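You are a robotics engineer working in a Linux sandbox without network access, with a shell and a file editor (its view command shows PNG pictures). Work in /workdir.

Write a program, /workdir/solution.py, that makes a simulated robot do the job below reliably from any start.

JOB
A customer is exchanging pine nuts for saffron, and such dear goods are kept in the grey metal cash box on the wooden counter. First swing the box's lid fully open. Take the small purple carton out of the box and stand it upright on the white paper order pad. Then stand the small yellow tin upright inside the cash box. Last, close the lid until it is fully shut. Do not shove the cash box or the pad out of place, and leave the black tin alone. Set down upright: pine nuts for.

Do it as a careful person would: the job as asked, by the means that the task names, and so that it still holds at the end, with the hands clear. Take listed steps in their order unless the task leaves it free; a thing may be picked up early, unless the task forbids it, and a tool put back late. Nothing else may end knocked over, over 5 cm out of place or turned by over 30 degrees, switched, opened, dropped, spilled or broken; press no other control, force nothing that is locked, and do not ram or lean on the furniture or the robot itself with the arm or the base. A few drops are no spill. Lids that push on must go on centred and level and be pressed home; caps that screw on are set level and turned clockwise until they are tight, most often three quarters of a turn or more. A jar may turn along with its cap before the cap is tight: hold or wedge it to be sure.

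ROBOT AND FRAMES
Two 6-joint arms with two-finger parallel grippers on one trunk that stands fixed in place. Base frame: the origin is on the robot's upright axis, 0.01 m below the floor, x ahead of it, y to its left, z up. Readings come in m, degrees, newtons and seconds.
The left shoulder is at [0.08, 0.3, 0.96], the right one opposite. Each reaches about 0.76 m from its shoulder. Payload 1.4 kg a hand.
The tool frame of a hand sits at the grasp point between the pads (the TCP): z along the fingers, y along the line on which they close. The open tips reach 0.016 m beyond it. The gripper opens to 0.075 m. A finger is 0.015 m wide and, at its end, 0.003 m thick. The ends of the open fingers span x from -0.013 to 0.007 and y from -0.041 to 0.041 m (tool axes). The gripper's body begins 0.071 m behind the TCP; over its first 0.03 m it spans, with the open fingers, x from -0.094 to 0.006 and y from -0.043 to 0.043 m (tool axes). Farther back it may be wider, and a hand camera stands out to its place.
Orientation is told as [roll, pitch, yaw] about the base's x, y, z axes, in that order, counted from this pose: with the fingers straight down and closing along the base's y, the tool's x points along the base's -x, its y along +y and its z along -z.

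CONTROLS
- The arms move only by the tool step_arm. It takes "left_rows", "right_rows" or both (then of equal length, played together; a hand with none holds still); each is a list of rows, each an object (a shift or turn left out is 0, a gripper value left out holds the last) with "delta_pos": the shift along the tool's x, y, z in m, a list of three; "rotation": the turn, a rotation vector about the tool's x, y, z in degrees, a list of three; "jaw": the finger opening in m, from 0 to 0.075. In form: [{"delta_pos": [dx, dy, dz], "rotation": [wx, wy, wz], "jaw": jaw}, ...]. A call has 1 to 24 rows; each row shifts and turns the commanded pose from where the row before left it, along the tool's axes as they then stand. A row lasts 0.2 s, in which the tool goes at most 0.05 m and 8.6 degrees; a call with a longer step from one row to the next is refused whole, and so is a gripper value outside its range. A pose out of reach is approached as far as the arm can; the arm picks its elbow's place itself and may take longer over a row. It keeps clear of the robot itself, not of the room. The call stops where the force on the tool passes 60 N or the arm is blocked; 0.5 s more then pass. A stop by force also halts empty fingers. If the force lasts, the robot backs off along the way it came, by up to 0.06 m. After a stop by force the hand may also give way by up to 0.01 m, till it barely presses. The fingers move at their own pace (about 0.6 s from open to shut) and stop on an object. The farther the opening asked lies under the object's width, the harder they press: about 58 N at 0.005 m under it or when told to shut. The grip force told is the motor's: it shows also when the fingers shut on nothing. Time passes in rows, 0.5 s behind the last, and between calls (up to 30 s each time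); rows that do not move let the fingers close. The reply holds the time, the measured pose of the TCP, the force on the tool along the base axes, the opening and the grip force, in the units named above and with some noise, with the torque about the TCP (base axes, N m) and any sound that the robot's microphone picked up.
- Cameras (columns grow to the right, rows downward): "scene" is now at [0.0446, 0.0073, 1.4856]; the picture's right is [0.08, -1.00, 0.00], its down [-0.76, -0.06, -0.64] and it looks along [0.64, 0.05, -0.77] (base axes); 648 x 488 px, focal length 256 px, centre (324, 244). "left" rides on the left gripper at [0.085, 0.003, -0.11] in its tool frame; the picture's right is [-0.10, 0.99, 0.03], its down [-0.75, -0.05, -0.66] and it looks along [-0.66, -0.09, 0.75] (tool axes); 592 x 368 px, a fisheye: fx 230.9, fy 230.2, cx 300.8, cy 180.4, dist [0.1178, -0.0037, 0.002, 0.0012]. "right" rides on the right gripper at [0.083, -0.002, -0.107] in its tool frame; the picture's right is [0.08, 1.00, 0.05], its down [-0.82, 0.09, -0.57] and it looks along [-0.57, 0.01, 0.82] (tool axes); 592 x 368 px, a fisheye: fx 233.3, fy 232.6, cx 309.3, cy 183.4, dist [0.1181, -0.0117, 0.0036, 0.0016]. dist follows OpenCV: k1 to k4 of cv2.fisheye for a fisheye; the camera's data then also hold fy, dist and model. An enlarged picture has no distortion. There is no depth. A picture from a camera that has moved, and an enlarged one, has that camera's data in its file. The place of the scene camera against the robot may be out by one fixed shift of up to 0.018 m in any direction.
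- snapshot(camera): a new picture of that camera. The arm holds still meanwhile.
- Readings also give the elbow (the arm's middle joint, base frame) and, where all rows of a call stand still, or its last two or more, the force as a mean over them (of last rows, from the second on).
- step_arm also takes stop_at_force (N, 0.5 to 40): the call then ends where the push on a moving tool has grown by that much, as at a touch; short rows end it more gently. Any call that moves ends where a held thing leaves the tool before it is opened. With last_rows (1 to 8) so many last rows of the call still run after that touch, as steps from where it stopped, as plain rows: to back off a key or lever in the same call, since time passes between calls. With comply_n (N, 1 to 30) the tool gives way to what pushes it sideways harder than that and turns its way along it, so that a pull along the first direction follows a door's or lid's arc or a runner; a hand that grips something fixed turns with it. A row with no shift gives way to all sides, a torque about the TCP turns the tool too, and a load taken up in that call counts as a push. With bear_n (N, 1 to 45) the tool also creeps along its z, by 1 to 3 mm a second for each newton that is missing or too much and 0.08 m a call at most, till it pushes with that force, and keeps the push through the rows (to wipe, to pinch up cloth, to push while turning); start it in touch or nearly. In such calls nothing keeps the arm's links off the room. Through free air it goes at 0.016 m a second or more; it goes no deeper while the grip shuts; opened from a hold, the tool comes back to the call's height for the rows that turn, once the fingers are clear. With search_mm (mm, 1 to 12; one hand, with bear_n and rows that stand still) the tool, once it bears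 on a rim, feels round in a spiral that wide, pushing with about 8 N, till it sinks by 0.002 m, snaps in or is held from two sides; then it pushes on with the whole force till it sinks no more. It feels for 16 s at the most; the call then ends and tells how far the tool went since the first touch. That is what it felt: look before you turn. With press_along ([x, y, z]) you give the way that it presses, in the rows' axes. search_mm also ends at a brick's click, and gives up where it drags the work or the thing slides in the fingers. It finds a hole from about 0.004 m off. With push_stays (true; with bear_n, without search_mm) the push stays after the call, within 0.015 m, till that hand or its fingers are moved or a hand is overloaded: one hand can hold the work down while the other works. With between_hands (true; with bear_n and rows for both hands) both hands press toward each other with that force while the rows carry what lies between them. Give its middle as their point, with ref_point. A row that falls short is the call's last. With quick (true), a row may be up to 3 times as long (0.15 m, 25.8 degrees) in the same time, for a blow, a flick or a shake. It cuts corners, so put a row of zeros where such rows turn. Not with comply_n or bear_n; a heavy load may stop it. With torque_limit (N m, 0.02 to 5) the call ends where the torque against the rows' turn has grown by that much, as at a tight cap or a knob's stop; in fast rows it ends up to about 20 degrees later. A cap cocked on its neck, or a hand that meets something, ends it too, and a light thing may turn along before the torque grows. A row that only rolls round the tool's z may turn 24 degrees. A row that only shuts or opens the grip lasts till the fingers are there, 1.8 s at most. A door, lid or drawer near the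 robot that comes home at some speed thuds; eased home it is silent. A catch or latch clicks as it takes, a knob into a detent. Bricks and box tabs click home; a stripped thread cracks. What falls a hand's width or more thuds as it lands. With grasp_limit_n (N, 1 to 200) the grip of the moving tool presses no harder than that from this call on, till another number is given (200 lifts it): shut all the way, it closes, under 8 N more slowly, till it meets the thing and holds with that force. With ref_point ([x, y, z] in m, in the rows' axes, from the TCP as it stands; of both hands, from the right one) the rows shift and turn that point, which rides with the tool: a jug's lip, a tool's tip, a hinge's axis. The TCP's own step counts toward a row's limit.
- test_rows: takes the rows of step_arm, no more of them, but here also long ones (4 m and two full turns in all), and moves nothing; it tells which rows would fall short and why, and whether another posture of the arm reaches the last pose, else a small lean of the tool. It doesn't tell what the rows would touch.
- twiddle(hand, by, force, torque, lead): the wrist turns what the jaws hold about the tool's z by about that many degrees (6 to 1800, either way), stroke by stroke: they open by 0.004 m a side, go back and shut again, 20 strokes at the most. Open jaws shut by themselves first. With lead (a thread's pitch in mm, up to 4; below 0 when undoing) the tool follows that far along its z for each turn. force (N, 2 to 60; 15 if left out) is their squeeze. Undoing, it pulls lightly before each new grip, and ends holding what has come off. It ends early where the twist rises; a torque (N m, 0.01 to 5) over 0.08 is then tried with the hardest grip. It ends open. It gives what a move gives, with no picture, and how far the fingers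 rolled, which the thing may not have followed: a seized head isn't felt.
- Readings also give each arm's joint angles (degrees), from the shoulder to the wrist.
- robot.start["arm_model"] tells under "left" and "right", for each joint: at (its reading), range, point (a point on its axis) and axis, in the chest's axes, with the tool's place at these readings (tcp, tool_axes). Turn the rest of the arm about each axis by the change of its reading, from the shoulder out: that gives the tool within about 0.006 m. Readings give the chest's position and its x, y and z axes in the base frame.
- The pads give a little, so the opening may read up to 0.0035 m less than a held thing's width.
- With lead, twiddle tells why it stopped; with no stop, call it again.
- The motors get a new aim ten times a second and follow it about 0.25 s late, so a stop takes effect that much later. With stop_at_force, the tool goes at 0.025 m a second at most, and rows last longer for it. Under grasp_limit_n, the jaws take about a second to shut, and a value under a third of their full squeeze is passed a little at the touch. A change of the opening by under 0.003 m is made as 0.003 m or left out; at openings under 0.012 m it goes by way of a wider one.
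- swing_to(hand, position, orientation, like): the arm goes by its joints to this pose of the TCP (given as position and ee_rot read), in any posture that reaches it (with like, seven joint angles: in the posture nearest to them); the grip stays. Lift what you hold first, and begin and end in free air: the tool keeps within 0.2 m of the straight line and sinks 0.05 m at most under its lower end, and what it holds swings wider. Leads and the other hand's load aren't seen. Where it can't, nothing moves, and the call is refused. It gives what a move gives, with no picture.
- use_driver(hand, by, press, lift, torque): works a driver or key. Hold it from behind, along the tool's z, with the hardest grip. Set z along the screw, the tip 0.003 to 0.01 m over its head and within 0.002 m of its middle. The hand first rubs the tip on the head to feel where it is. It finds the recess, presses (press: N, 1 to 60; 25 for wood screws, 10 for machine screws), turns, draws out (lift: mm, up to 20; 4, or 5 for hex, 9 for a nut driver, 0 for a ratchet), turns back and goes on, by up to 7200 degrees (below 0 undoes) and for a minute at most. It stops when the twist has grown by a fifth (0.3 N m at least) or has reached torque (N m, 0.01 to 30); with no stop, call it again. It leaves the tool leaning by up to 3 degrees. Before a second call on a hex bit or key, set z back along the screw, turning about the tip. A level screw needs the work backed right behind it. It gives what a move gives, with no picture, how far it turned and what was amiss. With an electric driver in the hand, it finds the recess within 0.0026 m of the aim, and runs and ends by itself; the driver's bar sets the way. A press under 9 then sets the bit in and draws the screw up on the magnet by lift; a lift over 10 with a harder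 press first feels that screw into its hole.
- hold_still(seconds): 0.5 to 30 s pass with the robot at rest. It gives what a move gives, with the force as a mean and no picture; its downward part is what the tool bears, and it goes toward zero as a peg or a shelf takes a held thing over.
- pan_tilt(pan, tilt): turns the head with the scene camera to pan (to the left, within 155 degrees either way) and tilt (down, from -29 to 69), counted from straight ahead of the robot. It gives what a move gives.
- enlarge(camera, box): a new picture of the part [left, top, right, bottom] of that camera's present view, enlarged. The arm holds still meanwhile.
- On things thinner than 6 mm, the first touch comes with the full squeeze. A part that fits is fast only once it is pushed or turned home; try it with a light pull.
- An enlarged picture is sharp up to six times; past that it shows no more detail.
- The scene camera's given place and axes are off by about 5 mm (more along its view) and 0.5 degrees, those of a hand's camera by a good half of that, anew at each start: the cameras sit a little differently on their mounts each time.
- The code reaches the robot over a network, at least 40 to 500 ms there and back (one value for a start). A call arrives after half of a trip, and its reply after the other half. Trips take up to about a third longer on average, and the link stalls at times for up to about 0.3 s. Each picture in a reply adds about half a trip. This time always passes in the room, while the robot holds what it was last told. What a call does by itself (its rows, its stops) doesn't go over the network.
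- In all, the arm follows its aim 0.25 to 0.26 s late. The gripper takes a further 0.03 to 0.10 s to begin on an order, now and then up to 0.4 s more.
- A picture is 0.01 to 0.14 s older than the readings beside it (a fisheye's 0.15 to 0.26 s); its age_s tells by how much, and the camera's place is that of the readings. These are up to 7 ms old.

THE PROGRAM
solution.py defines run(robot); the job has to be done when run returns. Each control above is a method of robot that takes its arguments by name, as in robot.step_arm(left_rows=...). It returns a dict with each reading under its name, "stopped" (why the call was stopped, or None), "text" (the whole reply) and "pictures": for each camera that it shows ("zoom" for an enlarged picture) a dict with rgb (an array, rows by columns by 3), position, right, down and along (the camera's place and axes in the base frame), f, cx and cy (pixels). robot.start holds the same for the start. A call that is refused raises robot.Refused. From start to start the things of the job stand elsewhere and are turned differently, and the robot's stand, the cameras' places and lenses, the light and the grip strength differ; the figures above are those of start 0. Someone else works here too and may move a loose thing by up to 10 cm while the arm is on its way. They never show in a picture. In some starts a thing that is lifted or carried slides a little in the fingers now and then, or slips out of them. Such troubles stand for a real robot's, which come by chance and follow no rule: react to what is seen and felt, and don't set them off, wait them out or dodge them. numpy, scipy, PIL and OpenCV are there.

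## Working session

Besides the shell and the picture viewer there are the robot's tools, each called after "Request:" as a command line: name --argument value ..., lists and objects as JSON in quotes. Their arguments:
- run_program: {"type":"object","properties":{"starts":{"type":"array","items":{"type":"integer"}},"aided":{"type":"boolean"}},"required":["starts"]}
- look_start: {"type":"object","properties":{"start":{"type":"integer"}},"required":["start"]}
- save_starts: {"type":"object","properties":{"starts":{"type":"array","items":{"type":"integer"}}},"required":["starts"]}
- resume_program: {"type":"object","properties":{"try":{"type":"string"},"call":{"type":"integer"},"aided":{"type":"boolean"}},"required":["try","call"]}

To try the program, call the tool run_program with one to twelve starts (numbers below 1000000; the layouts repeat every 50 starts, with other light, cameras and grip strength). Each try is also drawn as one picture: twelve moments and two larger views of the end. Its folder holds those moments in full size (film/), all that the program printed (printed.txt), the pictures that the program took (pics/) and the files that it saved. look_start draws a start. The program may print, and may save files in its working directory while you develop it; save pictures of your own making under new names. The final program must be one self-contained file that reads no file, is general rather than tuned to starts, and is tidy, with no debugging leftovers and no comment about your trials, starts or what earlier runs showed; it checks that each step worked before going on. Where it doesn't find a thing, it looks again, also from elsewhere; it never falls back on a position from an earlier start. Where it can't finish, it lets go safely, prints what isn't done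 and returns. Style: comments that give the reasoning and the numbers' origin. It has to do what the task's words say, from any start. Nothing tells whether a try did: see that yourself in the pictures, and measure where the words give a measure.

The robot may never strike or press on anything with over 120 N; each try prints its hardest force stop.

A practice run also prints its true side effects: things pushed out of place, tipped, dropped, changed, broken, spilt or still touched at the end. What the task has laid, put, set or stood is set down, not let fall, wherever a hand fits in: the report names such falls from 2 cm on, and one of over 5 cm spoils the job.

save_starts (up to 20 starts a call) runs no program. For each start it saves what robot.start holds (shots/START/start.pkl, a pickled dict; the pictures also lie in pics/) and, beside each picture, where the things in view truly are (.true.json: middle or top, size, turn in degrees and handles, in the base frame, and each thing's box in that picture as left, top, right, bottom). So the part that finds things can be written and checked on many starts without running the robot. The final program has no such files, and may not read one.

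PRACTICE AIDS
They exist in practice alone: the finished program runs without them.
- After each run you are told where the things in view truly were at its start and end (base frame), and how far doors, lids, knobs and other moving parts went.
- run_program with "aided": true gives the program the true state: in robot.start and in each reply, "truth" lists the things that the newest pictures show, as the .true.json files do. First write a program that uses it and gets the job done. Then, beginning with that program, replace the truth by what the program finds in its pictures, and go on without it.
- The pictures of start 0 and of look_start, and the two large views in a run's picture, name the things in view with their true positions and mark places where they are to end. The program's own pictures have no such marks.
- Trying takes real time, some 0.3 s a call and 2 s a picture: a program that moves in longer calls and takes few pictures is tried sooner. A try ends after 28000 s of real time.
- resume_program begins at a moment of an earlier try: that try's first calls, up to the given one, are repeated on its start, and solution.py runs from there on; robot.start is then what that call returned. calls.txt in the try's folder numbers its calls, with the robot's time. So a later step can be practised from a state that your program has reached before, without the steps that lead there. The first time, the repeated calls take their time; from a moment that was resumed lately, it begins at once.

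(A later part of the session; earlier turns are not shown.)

```bash
cd /workdir && wc -l src/*.py dev/*.py dev/*.sh && cat src/a_base.py src/b_see.py
```

```text
    57 src/a_base.py
   305 src/b_see.py
   196 src/c_arm.py
    51 src/d_head.py
   196 src/e_lid.py
   227 src/f_carry.py
    78 src/g_job.py
    10 dev/chk.py
    37 dev/dbg.py
    37 dev/dyn.py
    29 dev/e1.py
    26 dev/kin.py
    10 dev/lay.py
   112 dev/lib0.py
     4 dev/mk.py
    16 dev/mont.py
    24 dev/p1.py
    29 dev/p2.py
    11 dev/p3.py
    19 dev/p4.py
    18 dev/p5.py
    16 dev/p6.py
    19 dev/p7.py
    29 dev/p8.py
    20 dev/p9.py
    21 dev/see.py
    23 dev/t1.py
    12 dev/t10.py
    41 dev/t11.py
     9 dev/t12.py
    15 dev/t13.py
    19 dev/t14.py
    15 dev/t15.py
    13 dev/t16.py
    24 dev/t17.py
    14 dev/t18.py
    11 dev/t19.py
    11 dev/t2.py
    13 dev/t20.py
    10 dev/t3.py
    22 dev/t4.py
    13 dev/t5.py
    26 dev/t6.py
    38 dev/t7.py
    11 dev/t8.py
    30 dev/t9.py
    17 dev/tab.py
    10 dev/v.py
     7 dev/w.py
    25 dev/x_flick.py
     1 dev/build.sh
     2 dev/l.sh
  2029 total
from collections import namedtuple
from itertools import product

import cv2
import numpy as np
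from scipy.ndimage import gaussian_filter1d, map_coordinates
from scipy.optimize import least_squares
from scipy.spatial.transform import Rotation

UP = np.array([0.0, 0.0, 1.0])
COUNTER = 0.90              # a shop counter's usual height; each hand corrects it by sight and touch


class Failure(Exception):
    """A step that cannot be finished."""


# ---------------------------------------------------------------- geometry

def unit(vector):
    vector = np.asarray(vector, float)
    return vector / np.linalg.norm(vector)


def rotvec(matrix):
    return Rotation.from_matrix(matrix).as_rotvec(degrees=True)


def from_rotvec(degrees):
    return cv2.Rodrigues(np.radians(degrees))[0]


def turn(axis, degrees):
    return from_rotvec(unit(axis) * degrees)


def level(heading):
    """The level unit vector with this heading (degrees left of straight ahead)."""
    return np.array([np.cos(np.radians(heading)), np.sin(np.radians(heading)), 0])


def heading_of(vector):
    return np.degrees(np.arctan2(vector[1], vector[0]))


def wrap(degrees, period=360):
    return (degrees + period / 2) % period - period / 2


def ramp(values, zero, one):
    return np.clip((values - zero) / (one - zero), 0, 1)


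def grid(xs, ys, zs):
    return np.array(list(product(xs, ys, zs)), float)


# ---------------------------------------------------------------- pictures

def densest(samples, start, width):
    """The densest spot of a cloud of samples near start (mean shift)."""
    spot = np.array(start, float)
    for factor in (3, 2, 2, 1, 1, 1, 1):
        weight = np.exp(-0.5 * (((samples - spot) / (factor * width)) ** 2).sum(1)) + 1e-30
        spot = weight @ samples / weight.sum()
    return spot


class View:
    """A picture with its camera and with colours that the light does not change.

    red = ln(R/G) and yellow = ln(G/B) are counted from the picture's commonest
    tint, which is the grey of wall, box and robot. On that scale the wood lies
    near (0.24, 0.30), the tin's label near (0.16, 0.6) and the carton near
    (0.43, -0.4).
    """

    def __init__(self, picture, whole=None):
        self.picture = picture
        self.eye = np.array(picture["position"], float)
        self.axes = np.column_stack([picture[name] for name in ("right", "down", "along")])
        # The offset of 6 grey levels keeps the grain of dark parts from looking coloured.
        log = np.log(cv2.GaussianBlur(picture["rgb"].astype(np.float32), (0, 0), 0.7) + 6)
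        tint = log[..., :2] - log[..., 1:]
        self.grey = whole.grey if whole else densest(tint[::3, ::3][log[::3, ::3, 1] > 3], (0, 0), 0.04)
        self.red, self.yellow = np.moveaxis(tint - self.grey, 2, 0)
        self.wood = ramp(np.minimum(self.red / 0.24, self.yellow / 0.30), 0.15, 0.75)
        self.light = log.mean(2)
        wooden = self.light[self.wood > 0.9]
        self.light -= np.percentile(wooden if wooden.size else self.light, 60)

    def pixels(self, points):
        camera = self.picture
        x, y, z = np.moveaxis((points - self.eye) @ self.axes, -1, 0)
        if camera.get("model") == "fisheye":
            radius = np.hypot(x, y) + 1e-12
            angle = np.arctan2(radius, z)
            scale = angle * np.polyval([*camera["dist"][::-1], 1], angle ** 2) / radius
        else:
            scale = 1 / np.maximum(z, 1e-3)
        return camera["cx"] + camera["f"] * x * scale, camera["cy"] + camera.get("fy", camera["f"]) * y * scale

    def sample(self, image, points, outside=0.0):
        columns, rows = self.pixels(points)
        return map_coordinates(image, [rows, columns], order=1, cval=outside)


class Screen:
    """The plane through a point that faces an eye; outlines are compared on it, in metres."""

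    def __init__(self, eye, point):
        self.eye, self.point = eye, point
        self.distance = np.linalg.norm(point - eye)
        self.normal = unit(point - eye)
        across = unit(np.cross(self.normal, UP))
        self.axes = np.array([across, np.cross(across, self.normal)])

    def flat(self, points):
        rays = points - self.eye
        return rays @ self.axes.T * (self.distance / (rays @ self.normal))[..., None]

    def solid(self, flat):
        return self.point + flat @ self.axes

    def hull(self, points):
        flat = self.flat(points)
        return flat[cv2.convexHull(flat.astype(np.float32), returnPoints=False)[:, 0]]


def along_outline(polygon, count):
    """Evenly spaced points on a counter-clockwise polygon, and the outward normals there."""
    sides = np.roll(polygon, -1, 0) - polygon
    lengths = np.linalg.norm(sides, axis=1) + 1e-12
    ends = np.cumsum(lengths)
    at = (np.arange(count) + 0.5) / count * ends[-1]
    side = np.searchsorted(ends, at)
    forward = sides[side] / lengths[side, None]
    points = polygon[side] + forward * (at - ends[side] + lengths[side])[:, None]
    return points, forward[:, ::-1] * [1, -1]


def beyond_outline(polygon, points):
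    """Signed distance of points from a counter-clockwise polygon (outside is positive)."""
    sides = np.roll(polygon, -1, 0) - polygon
    offsets = points[:, None] - polygon
    share = np.clip((offsets * sides).sum(2) / ((sides ** 2).sum(1) + 1e-18), 0, 1)
    gaps = np.linalg.norm(offsets - share[..., None] * sides, axis=2)
    outward = np.sign(offsets[..., 0] * sides[:, 1] - offsets[..., 1] * sides[:, 0])
    return (gaps * outward)[np.arange(len(points)), gaps.argmin(1)]


def rounded_rectangle(half_x, half_y, radius, height):
    angles = np.radians([corner + step for corner in (0, 90, 180, 270) for step in (1, 30, 60, 89)])
    cos, sin = np.cos(angles), np.sin(angles)
    return np.column_stack([np.sign(cos) * (half_x - radius) + radius * cos,
                            np.sign(sin) * (half_y - radius) + radius * sin,
                            np.full(len(angles), height)])


# ---------------------------------------------------------------- things

class Thing:
    """An upright thing: the middle of its foot, its heading and its size against the usual one.

    A kind of thing gives its shape and its colour. The usual sizes only start
    the fit; place, heading and size all come from the pictures.
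    """

    headings = (0,)
    least_score = 0.4

    def __init__(self, foot, heading=0.0, scale=1.0):
        self.foot, self.heading, self.scale = np.array(foot, float), heading, scale

    def moved(self, shift):
        return type(self)(self.foot + shift, self.heading, self.scale)

    def at(self, local):
        """A point of the usual-size shape in the base frame."""
        return self.foot + self.scale * np.asarray(local) @ turn(UP, self.heading).T

    def covers(self, points, margin=0.0):
        """Whether the points lie over the thing's footprint, by at least the margin."""
        local = (points - self.foot) @ turn(UP, self.heading)
        return bool((abs(local[..., :2]) < np.multiply(self.size[:2], self.scale / 2) - margin).all())

    @property
    def height(self):
        return self.size[2] * self.scale

    @property
    def middle(self):
        return self.foot + UP * self.height / 2

    def points(self):
        return self.at(grid(np.linspace(-0.5, 0.5, 3), np.linspace(-0.5, 0.5, 5), (0, 0.5, 1)) * self.size)

    def outline(self, screen):
        return screen.hull(self.points())

    def best_shift(self, view, image, directions, reach):
        """Slide the outline along two directions to where it is fullest of the thing's colour."""
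        screen = Screen(view.eye, self.middle)
        rim, normals = along_outline(self.outline(screen), 36)
        step = min(self.size[:2]) / 12
        centre = rim.mean(0)
        inside, outside = np.vstack([rim - step * normals, (rim[::2] + centre) / 2]), rim + 1.5 * step * normals
        # The upper part counts more, since the box's wall may hide the lower one.
        weights = 1 + (inside[:, 1] - centre[1]) / np.ptp(rim[:, 1])
        steps = np.arange(-(reach // step), reach // step + 1) * step
        shifts = np.stack(np.meshgrid(steps, steps), -1).reshape(-1, 2) @ directions
        scores = (view.sample(image, screen.solid(inside) + shifts[:, None]) @ weights / weights.sum()
                  - view.sample(image, screen.solid(outside) + shifts[:, None]).mean(1))
        return scores.max(), self.moved(shifts[scores.argmax()])

    def edges(self, view, image, reach):
        """Points in space on the rays where the thing's colour ends, near its outline."""
        screen = Screen(view.eye, self.middle)
        rim, normals = along_outline(self.outline(screen), 120)
        offsets = np.linspace(-1.5, 1.5, 61) * reach
        lines = rim[:, None] + offsets[:, None] * normals[:, None]
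        profiles = view.sample(image, screen.solid(lines), outside=np.nan)
        seen = ~np.isnan(profiles).any(1)
        profiles = gaussian_filter1d(np.nan_to_num(profiles), 0.7, axis=0, mode="wrap")
        fall = -gaussian_filter1d(profiles, 2.5, axis=1, order=1, mode="nearest")
        best = (fall * np.exp(-0.5 * (offsets / (1.5 * reach)) ** 2)).argmax(1)
        before = np.arange(len(offsets)) < best[:, None]
        drop = (profiles * before).max(1) - np.where(before, 1, profiles).min(1)
        return screen.solid(lines[np.arange(len(rim)), best][seen & (drop > 0.45)])

    def fitted(self, view, image, freedom):
        """Fit the outline to the colour's edges.

        freedom is how far x, y, z, heading and scale may plausibly be off.
        Returns the fitted thing and the share of its outline that was seen.
        """
        start, freedom = np.array([*self.foot, self.heading, self.scale]), np.array(freedom)
        screen = Screen(view.eye, self.middle)
        noise = max(0.0006, 0.5 * screen.distance / view.picture["f"])

        def varied(change):
            values = start + change * freedom
            return type(self)(values[:3], *values[3:])

        def misfit(change):
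            gaps = beyond_outline(varied(change).outline(screen), edges) / noise
            # Stray edges count little (Cauchy), and neighbouring points err together (0.3).
            return np.r_[0.3 * np.sign(gaps) * np.sqrt(np.log1p((gaps / slack) ** 2)) * slack, change]

        change = np.zeros(5)
        for part in (1, 0.7, 0.4, 0.3):
            reach = max(part * min(self.size[:2]) / 6, 2.5 * noise)
            slack = max(1, reach / noise / 4)
            edges = screen.flat(varied(change).edges(view, image, reach))
            if len(edges) < 15:
                return self, 0.0
            change = least_squares(misfit, change, diff_step=1e-3, max_nfev=15).x
        gaps = beyond_outline(varied(change).outline(screen), edges)
        return varied(change), (abs(gaps) < 3 * noise).sum() / 120


class Box(Thing):
    """The shut cash box. Its own x runs from the lock to the hinge, its y to the left."""

    name = "cash box"
    size = (0.168, 0.250, 0.087)
    headings = range(-45, 46, 5)
    HINGE = np.array([0.0855, 0, 0.055])
    STOP = 105

    def lock(self):
        return Lock(self.at((-0.088, 0, 0.020)), self.heading, self.scale)

    def opened(self):
        """Points on the walls and on the lid at its stop."""
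        walls = along_outline(rounded_rectangle(0.082, 0.123, 0.002, 0)[:, :2], 100)[0]
        lid = grid(np.linspace(-0.09, 0.08, 15), np.linspace(-0.127, 0.127, 21), (self.HINGE[2], self.size[2]))
        return self.at([*((x, y, z) for x, y in walls for z in (0, 0.03, self.HINGE[2])),
                        *(self.HINGE + (lid - self.HINGE) @ turn([0, 1, 0], self.STOP).T)])

    def points(self):
        x, y, z = self.size
        return self.at(np.vstack([rounded_rectangle(x / 2, y / 2, 0.008, 0.012),
                                  rounded_rectangle(x / 2, y / 2, 0.008, z - 0.010),
                                  rounded_rectangle(x / 2 - 0.010, y / 2 - 0.010, 0.008, z)]))

    @staticmethod
    def colour(view):
        return (1 - view.wood) * ramp(view.light, -0.55, -0.25)


class Pad(Thing):
    name = "order pad"
    size = (0.090, 0.127, 0.008)
    headings = range(-90, 90, 10)

    @staticmethod
    def colour(view):
        """White paper, or the red strip that binds it."""
        return np.maximum(ramp(view.light, 0.15, 0.65) * (1 - view.wood), ramp(view.red - view.yellow, 0.2, 0.5))


class Carton(Thing):
    name = "purple carton"
    size = (0.035, 0.066, 0.060)
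    headings = range(-90, 90, 15)
    least_score = 0.25
    squeeze = 10

    def holds(self):
        """The headings from which a hand can take it, each with the width between the jaws."""
        return [(self.heading + 90 * quarter, self.size[1 - quarter % 2] * self.scale) for quarter in range(4)]

    @staticmethod
    def colour(view):
        return ramp(np.minimum(view.red, -view.yellow), 0.05, 0.25) * ramp(view.red, 0.95, 0.75)


class Tin(Thing):
    name = "yellow tin"
    size = (0.046, 0.046, 0.0595)
    squeeze = 25

    def holds(self):
        return [(heading, self.size[0] * self.scale) for heading in range(-105, 106, 15)]

    @staticmethod
    def colour(view):
        return ramp(view.yellow - 1.25 * np.maximum(view.red, 0.1), 0.1, 0.35)

    def outline(self, screen):
        """The near side of the label; the metal top and rims have no colour of their own."""
        radius, towards = self.size[0] * self.scale / 2, screen.eye - self.foot
        spread = np.arccos(min(radius / np.hypot(*towards[:2]), 0.9))
        angles = np.arctan2(towards[1], towards[0]) + np.linspace(-spread, spread, 15)
        arc = self.foot + radius * np.column_stack([np.cos(angles), np.sin(angles), 0 * angles])
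        return screen.flat(np.vstack([arc + 0.07 * self.height * UP, arc[::-1] + 0.93 * self.height * UP]))


class Lock(Thing):
    """The brass disc in the middle of the box's front wall, just under the lid's lip."""

    size = (0.020, 0.020, 0.020)

    @staticmethod
    def colour(view):
        return ramp(view.red + view.yellow, 0.12, 0.4)

    def points(self):
        radius = self.size[2] / 2
        return self.at(rounded_rectangle(radius, radius, radius, 0)[:, ::-1] + [0, 0, radius])


def search(view, kind):
    """The best match for a kind of thing on the part of the counter that the arms reach, or None."""
    image = kind.colour(view)
    spots = grid(np.arange(0.33, 0.8, 0.12), np.arange(-0.5, 0.35, 0.12), [COUNTER])
    score, thing = max((kind(spot, heading).best_shift(view, image, np.eye(3)[:2], 0.06)
                        for spot in spots for heading in kind.headings), key=lambda match: match[0])
    return thing if score > kind.least_score else None
```

```bash
cd /workdir && cat src/c_arm.py src/d_head.py
```

```text
# ---------------------------------------------------------------- arms

OPEN = 0.075                # widest opening of the jaws
TIP = 0.016                 # the fingertips lie this far beyond the TCP
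HAND_DOWN = np.diag([-1.0, 1.0, -1.0])


def hand_axes(heading, tilt, roll=0):
    """Tool axes with the fingers raised by tilt from straight down toward heading.

    With no roll the jaws close level and the camera hangs under the hand; with
    a roll of 90 degrees either way one finger lies above the other.
    """
    return turn(UP, heading) @ turn([0, 1, 0], -tilt) @ HAND_DOWN @ turn(UP, roll)


def hand_gap(points, position, axes, opening):
    """How far a hand stays from the points; the parts behind the fingers count 1 cm larger than they are."""
    local = (points - position) @ axes
    x, y, back = local[:, 0], abs(local[:, 1]), -local[:, 2]
    half_width = np.interp(back, (-TIP, 0.02, 0.07, 0.11, 0.14), (0.003, 0.011, 0.035, 0.035, 0.02)) + opening / 2
    bulge = np.interp(back, (-TIP, 0.02, 0.06), (0.013, 0.035, 0.104))
    body = np.max([-TIP - back, back - 0.28, y - half_width, x - 0.007, -x - bulge], axis=0)
    camera = np.linalg.norm([x - np.clip(x, 0, 0.085), y, back - 0.115], axis=0) - 0.03
    return min(body.min(), camera.min())


class Arm:
    """One arm: its kinematics, the pose it was told (aim) and the pose it reads."""

    # Lengths and joint ranges as robot.start["arm_model"] gives them. The elbow
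    # is straight at 13.75 degrees and is kept 5 degrees short of that.
    SHOULDER, UPPER, FORE, WRIST, KINK = 0.02, 0.264, 0.2522, 0.074, 13.75
    TOOL = np.array([0.044, 0.0, 0.1663])
    LOWEST = np.array([-100, -60, 19, -88, -88, -118])
    HIGHEST = np.array([100, 100, 175, 88, 88, 118])
    # N m per radian: the motors' torque against the joints' lag behind the aim.
    STIFFNESS = np.array([80, 80, 80, 10, 10, 10])

    def __init__(self, robot, side):
        self.robot, self.side = robot, side
        self.outward = 1 if side == "left" else -1
        self.base = np.array([0.06, 0.3 * self.outward, 0.96])
        self.home = np.array([*(self.base + [0.22, 0.13 * self.outward, 0.16]), 30 * self.outward, 30])
        self.heard = ""
        # Where this arm finds things, less where the head camera sees them.
        self.offset = self.doubted_offset = np.zeros(3)
        self.read(robot.start)
        self.aim, self.aim_axes = self.position, self.axes

    def read(self, reply):
        self.position = np.array(reply[f"{self.side}_position"])
        self.axes = Rotation.from_euler("xyz", reply[f"{self.side}_ee_rot"], degrees=True).as_matrix() @ HAND_DOWN
        self.width = reply[f"{self.side}_width"]
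        self.heard += "".join(line for line in reply["text"].splitlines() if line.startswith("heard"))

    def joints(self, position, axes):
        """The joint angles for a pose of the TCP; the elbow loses a degree for each mm out of reach."""
        wrist = position - axes @ self.TOOL - self.base
        out, across = level(heading_of(wrist)), level(heading_of(wrist) + 90)
        thumb, fingers = axes[:, 0], axes[:, 2]
        link = unit(fingers - (fingers @ across) * across)
        square = np.cross(across, link)
        far, high = (wrist - self.WRIST * link) @ out - self.SHOULDER, wrist[2] - self.WRIST * link[2]
        stretch = (far ** 2 + high ** 2 - self.UPPER ** 2 - self.FORE ** 2) / (2 * self.UPPER * self.FORE)
        bend = np.arccos(max(stretch, -1)) if stretch < 1 else 2.25 * (1 - stretch)
        shoulder = heading_of((high, far)) - heading_of((self.UPPER + self.FORE * np.cos(bend),
                                                         self.FORE * np.sin(bend)))
        elbow = np.degrees(bend) + self.KINK
        return np.array([heading_of(wrist), shoulder, elbow,
                         heading_of((link[2], link @ out)) % 360 - shoulder - elbow,
                         np.degrees(np.arcsin(fingers @ across)),
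                         heading_of((square @ thumb, np.cross(square, thumb) @ fingers))])

    def pose(self, joints):
        """The pose of the TCP at these joint angles."""
        out, across = level(joints[0]), level(joints[0] + 90)
        upper, fore, link = (turn(across, angle) @ UP for angle in np.cumsum(joints[1:4]) - [0, self.KINK, 0])
        square = np.cross(across, link)
        fingers = turn(square, -joints[4]) @ link
        thumb = turn(fingers, joints[5]) @ square
        axes = np.column_stack([thumb, np.cross(fingers, thumb), fingers])
        wrist = self.base + self.SHOULDER * out + self.UPPER * upper + self.FORE * fore + self.WRIST * link
        return wrist + axes @ self.TOOL, axes

    def bearing_of(self, point):
        return heading_of(point - self.base)

    def slack(self, poses):
        """How many degrees the joints stay from their limits in all of the poses."""
        joints = np.array([self.joints(*pose) for pose in poses])
        return np.minimum(joints - self.LOWEST, self.HIGHEST - joints).min()

    def pushing(self, position, axes, force):
        """The aim at which the soft joints exert a force while the hand stays in this pose."""
        joints = self.joints(position, axes)
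        levers = np.array([self.pose(joints + step)[0] - self.pose(joints)[0] for step in 0.01 * np.eye(6)])
        return self.pose(joints + np.degrees(levers @ force / np.radians(0.01) / self.STIFFNESS))

    def follow(self, poses, step=0.03, jaw=None, **options):
        """Lead the aim through the poses, step metres a row. False if the robot stopped the move."""
        if self.slack(poses) < -1:
            say("range", np.array([self.joints(*pose) for pose in poses]))
            raise Failure(f"the {self.side} arm cannot reach that far")
        rows, longest_turn = [], 25.5 if options.get("quick") else 8
        for position, axes in poses:
            start, start_axes = self.aim, self.aim_axes
            whole_turn = rotvec(start_axes.T @ axes)
            count = int(max(np.linalg.norm(position - start) / step, np.linalg.norm(whole_turn) / longest_turn)) + 1
            for done in range(count):
                now = start_axes @ from_rotvec(whole_turn * done / count)
                rows.append({"delta_pos": ((position - start) @ now / count).tolist(),
                             "rotation": (whole_turn / count).tolist(),
                             **({} if jaw is None else {"jaw": float(jaw)})})
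            self.aim, self.aim_axes = position, axes
        for first in range(0, len(rows), 24):
            reply = self.robot.step_arm(**{f"{self.side}_rows": rows[first:first + 24]}, **options)
            self.read(reply)
            if reply["stopped"]:
                self.aim, self.aim_axes = self.position, self.axes
                return False
        return True

    def move(self, position, axes=None, **options):
        return self.follow([(position, self.aim_axes if axes is None else axes)], **options)

    def shift(self, by, **options):
        return self.move(self.aim + by, **options)

    def set_jaws(self, opening, **options):
        return self.move(self.aim, jaw=opening, **options)

    def settle(self, position, tolerance, along):
        """Work off the joints' friction until the hand reads the position along some directions."""
        for _ in range(10):
            miss = along.T @ along @ (position - self.position)
            distance = np.linalg.norm(miss)
            if distance < tolerance or not self.shift(unit(miss) * np.clip(distance, 1.8 * tolerance, 0.006)):
                break

    def reachable(self, position, axes, spare=2):
        """The position, drawn toward the shoulder until the elbow has some degrees to spare."""
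        while self.joints(position, axes)[2] < self.LOWEST[2] + spare:
            position = position - 0.001 * level(self.bearing_of(position))
        return position

    def lower(self, target, steer=0.0):
        """Creep down to the target's height; False if the hand is held up before.

        The force reading drowns in the joints' friction, but the position is
        steady to 0.1 mm: at a touch the hand stays behind its aim, and 8 mm of
        that press with 1 to 2 N.
        """
        least = self.position[2] - self.aim[2]
        lags = [least]
        while self.position[2] > target[2] + 0.002:
            step = np.clip(steer * (target - self.position), -0.004, 0.004) * [1, 1, 0] - 0.004 * UP
            moved = self.move(self.reachable(self.aim + step, self.aim_axes))
            lag = self.position[2] - self.aim[2]
            lags.append(lag)
            if not moved or lag - least > 0.012:
                say("held up", np.array(lags) * 1000)
                return False
            least = min(least, lag)
        say("lowered", np.array(lags) * 1000)
        return True

    def travel(self, position, axes, **options):
        """Go to a pose through free air, by the joints, never lower than the lower end."""
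        start, end = self.joints(self.aim, self.aim_axes), self.joints(position, axes)
        floor = min(self.aim[2], position[2])
        poses = [self.pose(joints) for joints in np.linspace(start, end, int(abs(end - start).max() / 6) + 2)[1:]]
        done = self.follow([(np.maximum(point, [-9, -9, floor]), turned) for point, turned in poses], **options)
        # Friction accounts for 1 cm at most. Beyond that the robot has cut the move short and
        # taken the pose it reached as its aim.
        if np.linalg.norm(self.aim - self.position) > 0.02:
            self.aim, self.aim_axes = self.position, self.axes
            return False
        return done

    def park(self):
        """Rise clear of the counter and swing out of the head camera's sight."""
        position = self.home[:3]
        if self.aim[2] < position[2] - 0.06:
            heading = heading_of(self.aim - self.base)
            risen = self.aim - 0.02 * level(heading) + (position[2] - 0.04 - self.aim[2]) * UP
            # High up the wrist cannot keep the fingers pointing down.
            self.move(risen, self.aim_axes if self.slack([(risen, self.aim_axes)]) > 0 else hand_axes(heading, 30))
        self.travel(position, hand_axes(*self.home[3:]), step=0.045)

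    def look(self):
        # A hand camera's picture is up to 0.26 s older than its pose: let the arm come to rest.
        self.read(self.robot.hold_still(seconds=0.5))
        return View(self.robot.snapshot(camera=self.side)["pictures"][self.side])


# ---------------------------------------------------------------- the head camera

class Head:
    """The scene camera. It has no depth, so it places things as if the counter were COUNTER high."""

    def __init__(self, robot):
        self.robot = robot
        self.view = None

    def look(self, pan=-8, tilt=50):
        self.robot.pan_tilt(pan=pan, tilt=tilt)
        self.view = View(self.robot.snapshot(camera="scene")["pictures"]["scene"])

    def close_up(self, point, width):
        """An enlarged picture that is so many metres wide at the point."""
        view = self.view
        rows, columns = view.light.shape
        half = np.array([1, rows / columns]) * view.picture["f"] * width / 2 / np.linalg.norm(point - view.eye)
        middle = np.clip(view.pixels(point), half, [columns, rows] - half)
        box = [int(edge) for edge in (*(middle - half), *(middle + half))]
        return View(self.robot.enlarge(camera="scene", box=box)["pictures"]["zoom"], view)

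    def find(self, kind):
        """The thing in the present view, or None."""
        thing = search(self.view, kind)
        if thing is None:
            return None
        near = self.close_up(thing.middle, max(kind.size) + 0.25)
        thing, share = thing.fitted(near, kind.colour(near), (0.02, 0.02, 1e-5, 10, 0.04))
        note(kind.name, near, thing, share)
        return thing if share > 0.25 else None

    def rear_edge(self, box):
        """The change of colour across the shut box's rear edge, in steps of 0.2 mm, where no arm hides it."""
        strip = box.at(grid(np.arange(0.05, 0.13, 0.0002), np.linspace(-0.11, -0.04, 40), [Box.size[2]]))
        view = self.close_up(strip.mean(0), 0.3)
        return gaussian_filter1d(view.sample(Box.colour(view), strip).reshape(-1, 40).mean(1), 4, order=1)

    def sees_lid_up(self, box):
        """The lid rests only shut or at its stop, and there it hides the wood behind the box."""
        self.look()
        strip = box.at(grid(np.linspace(0.11, 0.14, 6), np.linspace(-0.1, -0.03, 12), [Box.size[2]]))
        say("wood behind", self.view.sample(self.view.wood, strip).mean())
        return self.view.sample(self.view.wood, strip).mean() < 0.4

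    def lock_of(self, box):
        """Where the lock is; it shows whether the lid is up or down."""
        view = self.close_up(box.lock().middle, 0.3)
        return box.lock().best_shift(view, Lock.colour(view), np.eye(3)[:2], 0.04)[1].foot
```

```bash
cd /workdir && cat src/e_lid.py
```

```text
# ---------------------------------------------------------------- the lid

class Lid:
    """The left hand's work on the lid, with one finger above the other and the camera to the right."""

    RIM = 0.170

    def __init__(self, arm, head, box):
        self.arm, self.head = arm, head
        self.seen, self.box = box, box
        self.ahead = level(box.heading)
        self.skew = self.side = self.last_tilt = 0

    def directions(self, angle):
        """Along the lid away from the hinge, and the way in which it opens."""
        swing = turn(level(self.box.heading + 90), angle)
        return swing @ -self.ahead, swing @ UP

    def rim(self, angle, inward=0.0, side=0.0):
        hinge = self.box.at(Box.HINGE + [0, side, 0])
        return hinge + (self.RIM * self.box.scale - inward) * self.directions(angle)[0]

    def hand(self, point, tilt=80, opening=OPEN):
        """The pose that has the lower fingertip at the point."""
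        axes = hand_axes(self.box.heading + self.skew, tilt, -90)
        return point - TIP * axes[:, 2] - opening / 2 * axes[:, 1], axes

    def before(self, height, gap=0.0):
        return self.hand(self.rim(0) - gap * self.ahead + height * UP)

    def tip_height(self):
        return self.arm.position[2] - self.before(0)[0][2]

    def bearing(self, angle, pose, inward=0.0):
        outward, opening = self.directions(angle)
        return self.arm.pushing(*pose, 2.3 * np.cos(np.radians(angle + 15)) * opening - inward * outward)

    def lifting(self, angle):
        position, axes = self.hand(self.rim(angle) + 0.008 * UP, min(75 + angle / 3, 100))
        return self.bearing(angle, (self.arm.reachable(position, axes, 4), axes), 0.7)

    def gripping(self, angle, opening=0.012, deep=0.017):
        tilt = np.interp(angle, (0, 30, 62, Box.STOP), (53, 82, 103, self.last_tilt))
        position, axes = self.hand(self.rim(angle, 0.003, self.side), tilt, opening)
        return position + deep * axes[:, 2], axes

    def has_room(self, tin):
        """Choose from which side the hand comes to the lock; False if the tin stands in its way even so."""
        options = []
        for self.skew in (-5, 5, -15, -25):
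            slack = self.arm.slack([self.before(-0.04, 0.065), self.before(0.1, 0.065), self.lifting(40)])
            gap = min(hand_gap(tin.points(), *self.before(-0.035, gap), OPEN) for gap in (0, 0.025, 0.05))
            options.append((2 * min(slack, 10) + 1000 * min(gap, 0.03) - 0.5 * abs(self.skew + 5), gap, self.skew))
        _, gap, self.skew = max(options)
        say("lid plan", self.skew, gap)
        return gap > 0.02

    def sight_lock(self, reach):
        """Shift the box sideways and in height to where the hand's camera sees its lock."""
        view, lock = self.arm.look(), self.box.lock()
        score, seen = lock.best_shift(view, Lock.colour(view), np.array([level(lock.heading + 90), UP]), reach)
        note("lock", view, seen, score)
        say("lock shift", (seen.foot - lock.foot) * 1000, score)
        if score > Lock.least_score:
            self.box = self.box.moved(seen.foot - lock.foot)

    def touch_wall(self, height, gap):
        arm = self.arm
        arm.move(*self.before(height, gap))
        before = self.head.rear_edge(self.seen)
        for _ in range(round((gap + 0.05) / 0.004)):
            arm.shift(0.004 * self.ahead)
            nudge = np.correlate(self.head.rear_edge(self.seen), before, "full").argmax() - len(before) + 1
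            if nudge >= 3:
                say("touched", nudge * 0.2, (arm.position - self.before(height)[0]) * 1000)
                self.box = self.box.moved((arm.position - self.before(height)[0]) @ self.ahead * self.ahead)
                return
        raise Failure("the finger does not meet the cash box")

    def get_under_lip(self, gap):
        arm = self.arm
        for _ in range(3):
            self.touch_wall(-0.022, gap)
            touch, lead = arm.position, (arm.aim - arm.position) @ self.ahead
            arm.move(*self.before(-0.034, 0.025), step=0.01)
            self.sight_lock(0.024)
            say("touch height", (touch - self.before(0)[0])[2])
            if -0.033 < (touch - self.before(0)[0])[2] < -0.006:
                break
            gap = 0.012
        start = self.before(-0.035)[0]
        arm.move(start - 0.015 * self.ahead, step=0.01)
        arm.settle(start, 0.003, UP[None])
        arm.shift((0.014 + lead) * self.ahead, step=0.005)

    def flick(self, stroke, pitch):
        arm = self.arm
        top = arm.aim + stroke * unit(UP + 0.04 * self.ahead), turn(level(self.box.heading + 90), pitch) @ arm.aim_axes
        arm.follow([top, self.lifting(15)], step=0.15, quick=True)
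        say("FLICK", stroke, self.tip_height(), (arm.position - arm.aim) * 1000)
        return self.tip_height() > 0.02

    def swing_up(self, flicks):
        arm, gap = self.arm, 0.04
        arm.travel(*self.before(0.07, 0.05), jaw=OPEN)
        arm.move(*self.before(-0.005, 0.05))
        self.sight_lock(0.05)
        for stroke, pitch in flicks:
            self.get_under_lip(gap)
            if self.flick(stroke, pitch):
                for angles in ((22, 26, 30), (35, 40, 45), (50, 55, 60), (65, 70), (73, 76), range(79, 101, 3)):
                    arm.follow([self.lifting(angle) for angle in angles], step=0.01)
                    say("arc", angles[-1], (arm.position - arm.aim) * 1000)
                break
            arm.move(*self.before(-0.02), step=0.01)
            gap = 0.012
        arm.shift(-0.05 * arm.aim_axes[:, 2])
        arm.park()

    def open(self):
        flicks = [(0.13, 0), (0.149, 0), (0.12, 15)]
        for first in (0, 0, 1, 2):
            lock = self.head.lock_of(self.seen)
            self.swing_up(flicks[first:])
            pushed = self.head.lock_of(self.seen) - lock
            say("pushed", pushed * 1000)
            self.seen, self.box = self.seen.moved(pushed), self.box.moved(pushed)
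            if self.head.sees_lid_up(self.seen):
                return
        raise Failure("the lid does not come up")

    def pinch(self):
        """Take the open lid by its front wall, at the lip if the arm reaches that far."""
        arm = self.arm

        def ease(choice):
            self.skew, self.side, self.last_tilt = choice
            return (3 * min(arm.slack([self.gripping(4, OPEN, -0.045), self.gripping(62), self.gripping(Box.STOP)]), 5)
                    - 0.3 * abs(self.skew + 5) - 300 * self.side - 0.8 * self.last_tilt)

        self.skew, self.side, self.last_tilt = max(
            product((15, 5, -5, -15, -25), (0, 0.02, 0.05, 0.09), (78, 84, 90, 96)), key=ease)
        say("pinch plan", self.skew, self.side, self.last_tilt, arm.slack([self.gripping(105)]))
        position, axes = self.gripping(Box.STOP)
        arm.travel(arm.reachable(position - 0.07 * axes[:, 2], axes), axes, jaw=0.055)
        for _ in range(3):
            position, axes = self.gripping(Box.STOP)
            arm.move(arm.reachable(position, axes, 0), step=0.01, jaw=0.055)
            arm.set_jaws(0, grasp_limit_n=9)
            say("pinched", arm.width, (arm.position - position) * 1000)
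            if arm.width > 0.001:
                self.box = self.box.moved((arm.position - position) * UP)
                return True
            arm.set_jaws(0.055)
            self.box = self.box.moved(0.012 * self.ahead)
        return False

    def let_down(self):
        arm = self.arm
        pull = [(arm.reachable(*pose, 0), pose[1]) for pose in map(self.gripping, range(100, 59, -5))]
        if not arm.follow(pull, step=0.008):
            self.box = self.box.moved(0.006 * self.ahead)
            arm.move(arm.aim - 0.05 * self.ahead, jaw=OPEN)
            return
        say("pulled", arm.width)
        for opening in (0.035, 0.055, OPEN):
            arm.move(*self.gripping(58, opening), jaw=opening, step=0.008)
        arm.follow([self.bearing(angle, self.gripping(angle, OPEN)) for angle in range(54, 3, -5)], step=0.01)
        say("low")
        arm.move(*self.bearing(2, self.gripping(2, OPEN, -0.045)), step=0.004)
        say("out", arm.heard)

    def press(self):
        """Push on the lid's front until the aim lies 4 cm under it, which takes 5 to 10 N."""
        arm, axes = self.arm, hand_axes(self.box.heading - 10, 50)
        spot = self.box.at((-0.06, 0, Box.size[2]))
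        arm.travel(arm.reachable(spot + 0.06 * UP, axes), axes, jaw=0.03)
        arm.follow([(arm.reachable(spot + height * UP, axes), axes) for height in (0.02, -0.04)], step=0.01)
        say("pressed")
        arm.move(arm.reachable(spot + 0.07 * UP, axes))
        arm.park()

    def close(self):
        arm = self.arm
        for _ in range(4):
            arm.heard = ""
            if self.pinch():
                self.let_down()
            arm.park()
            if not self.head.sees_lid_up(self.seen):
                if "click" not in arm.heard:
                    self.press()
                return
        raise Failure("the lid does not come down")
```

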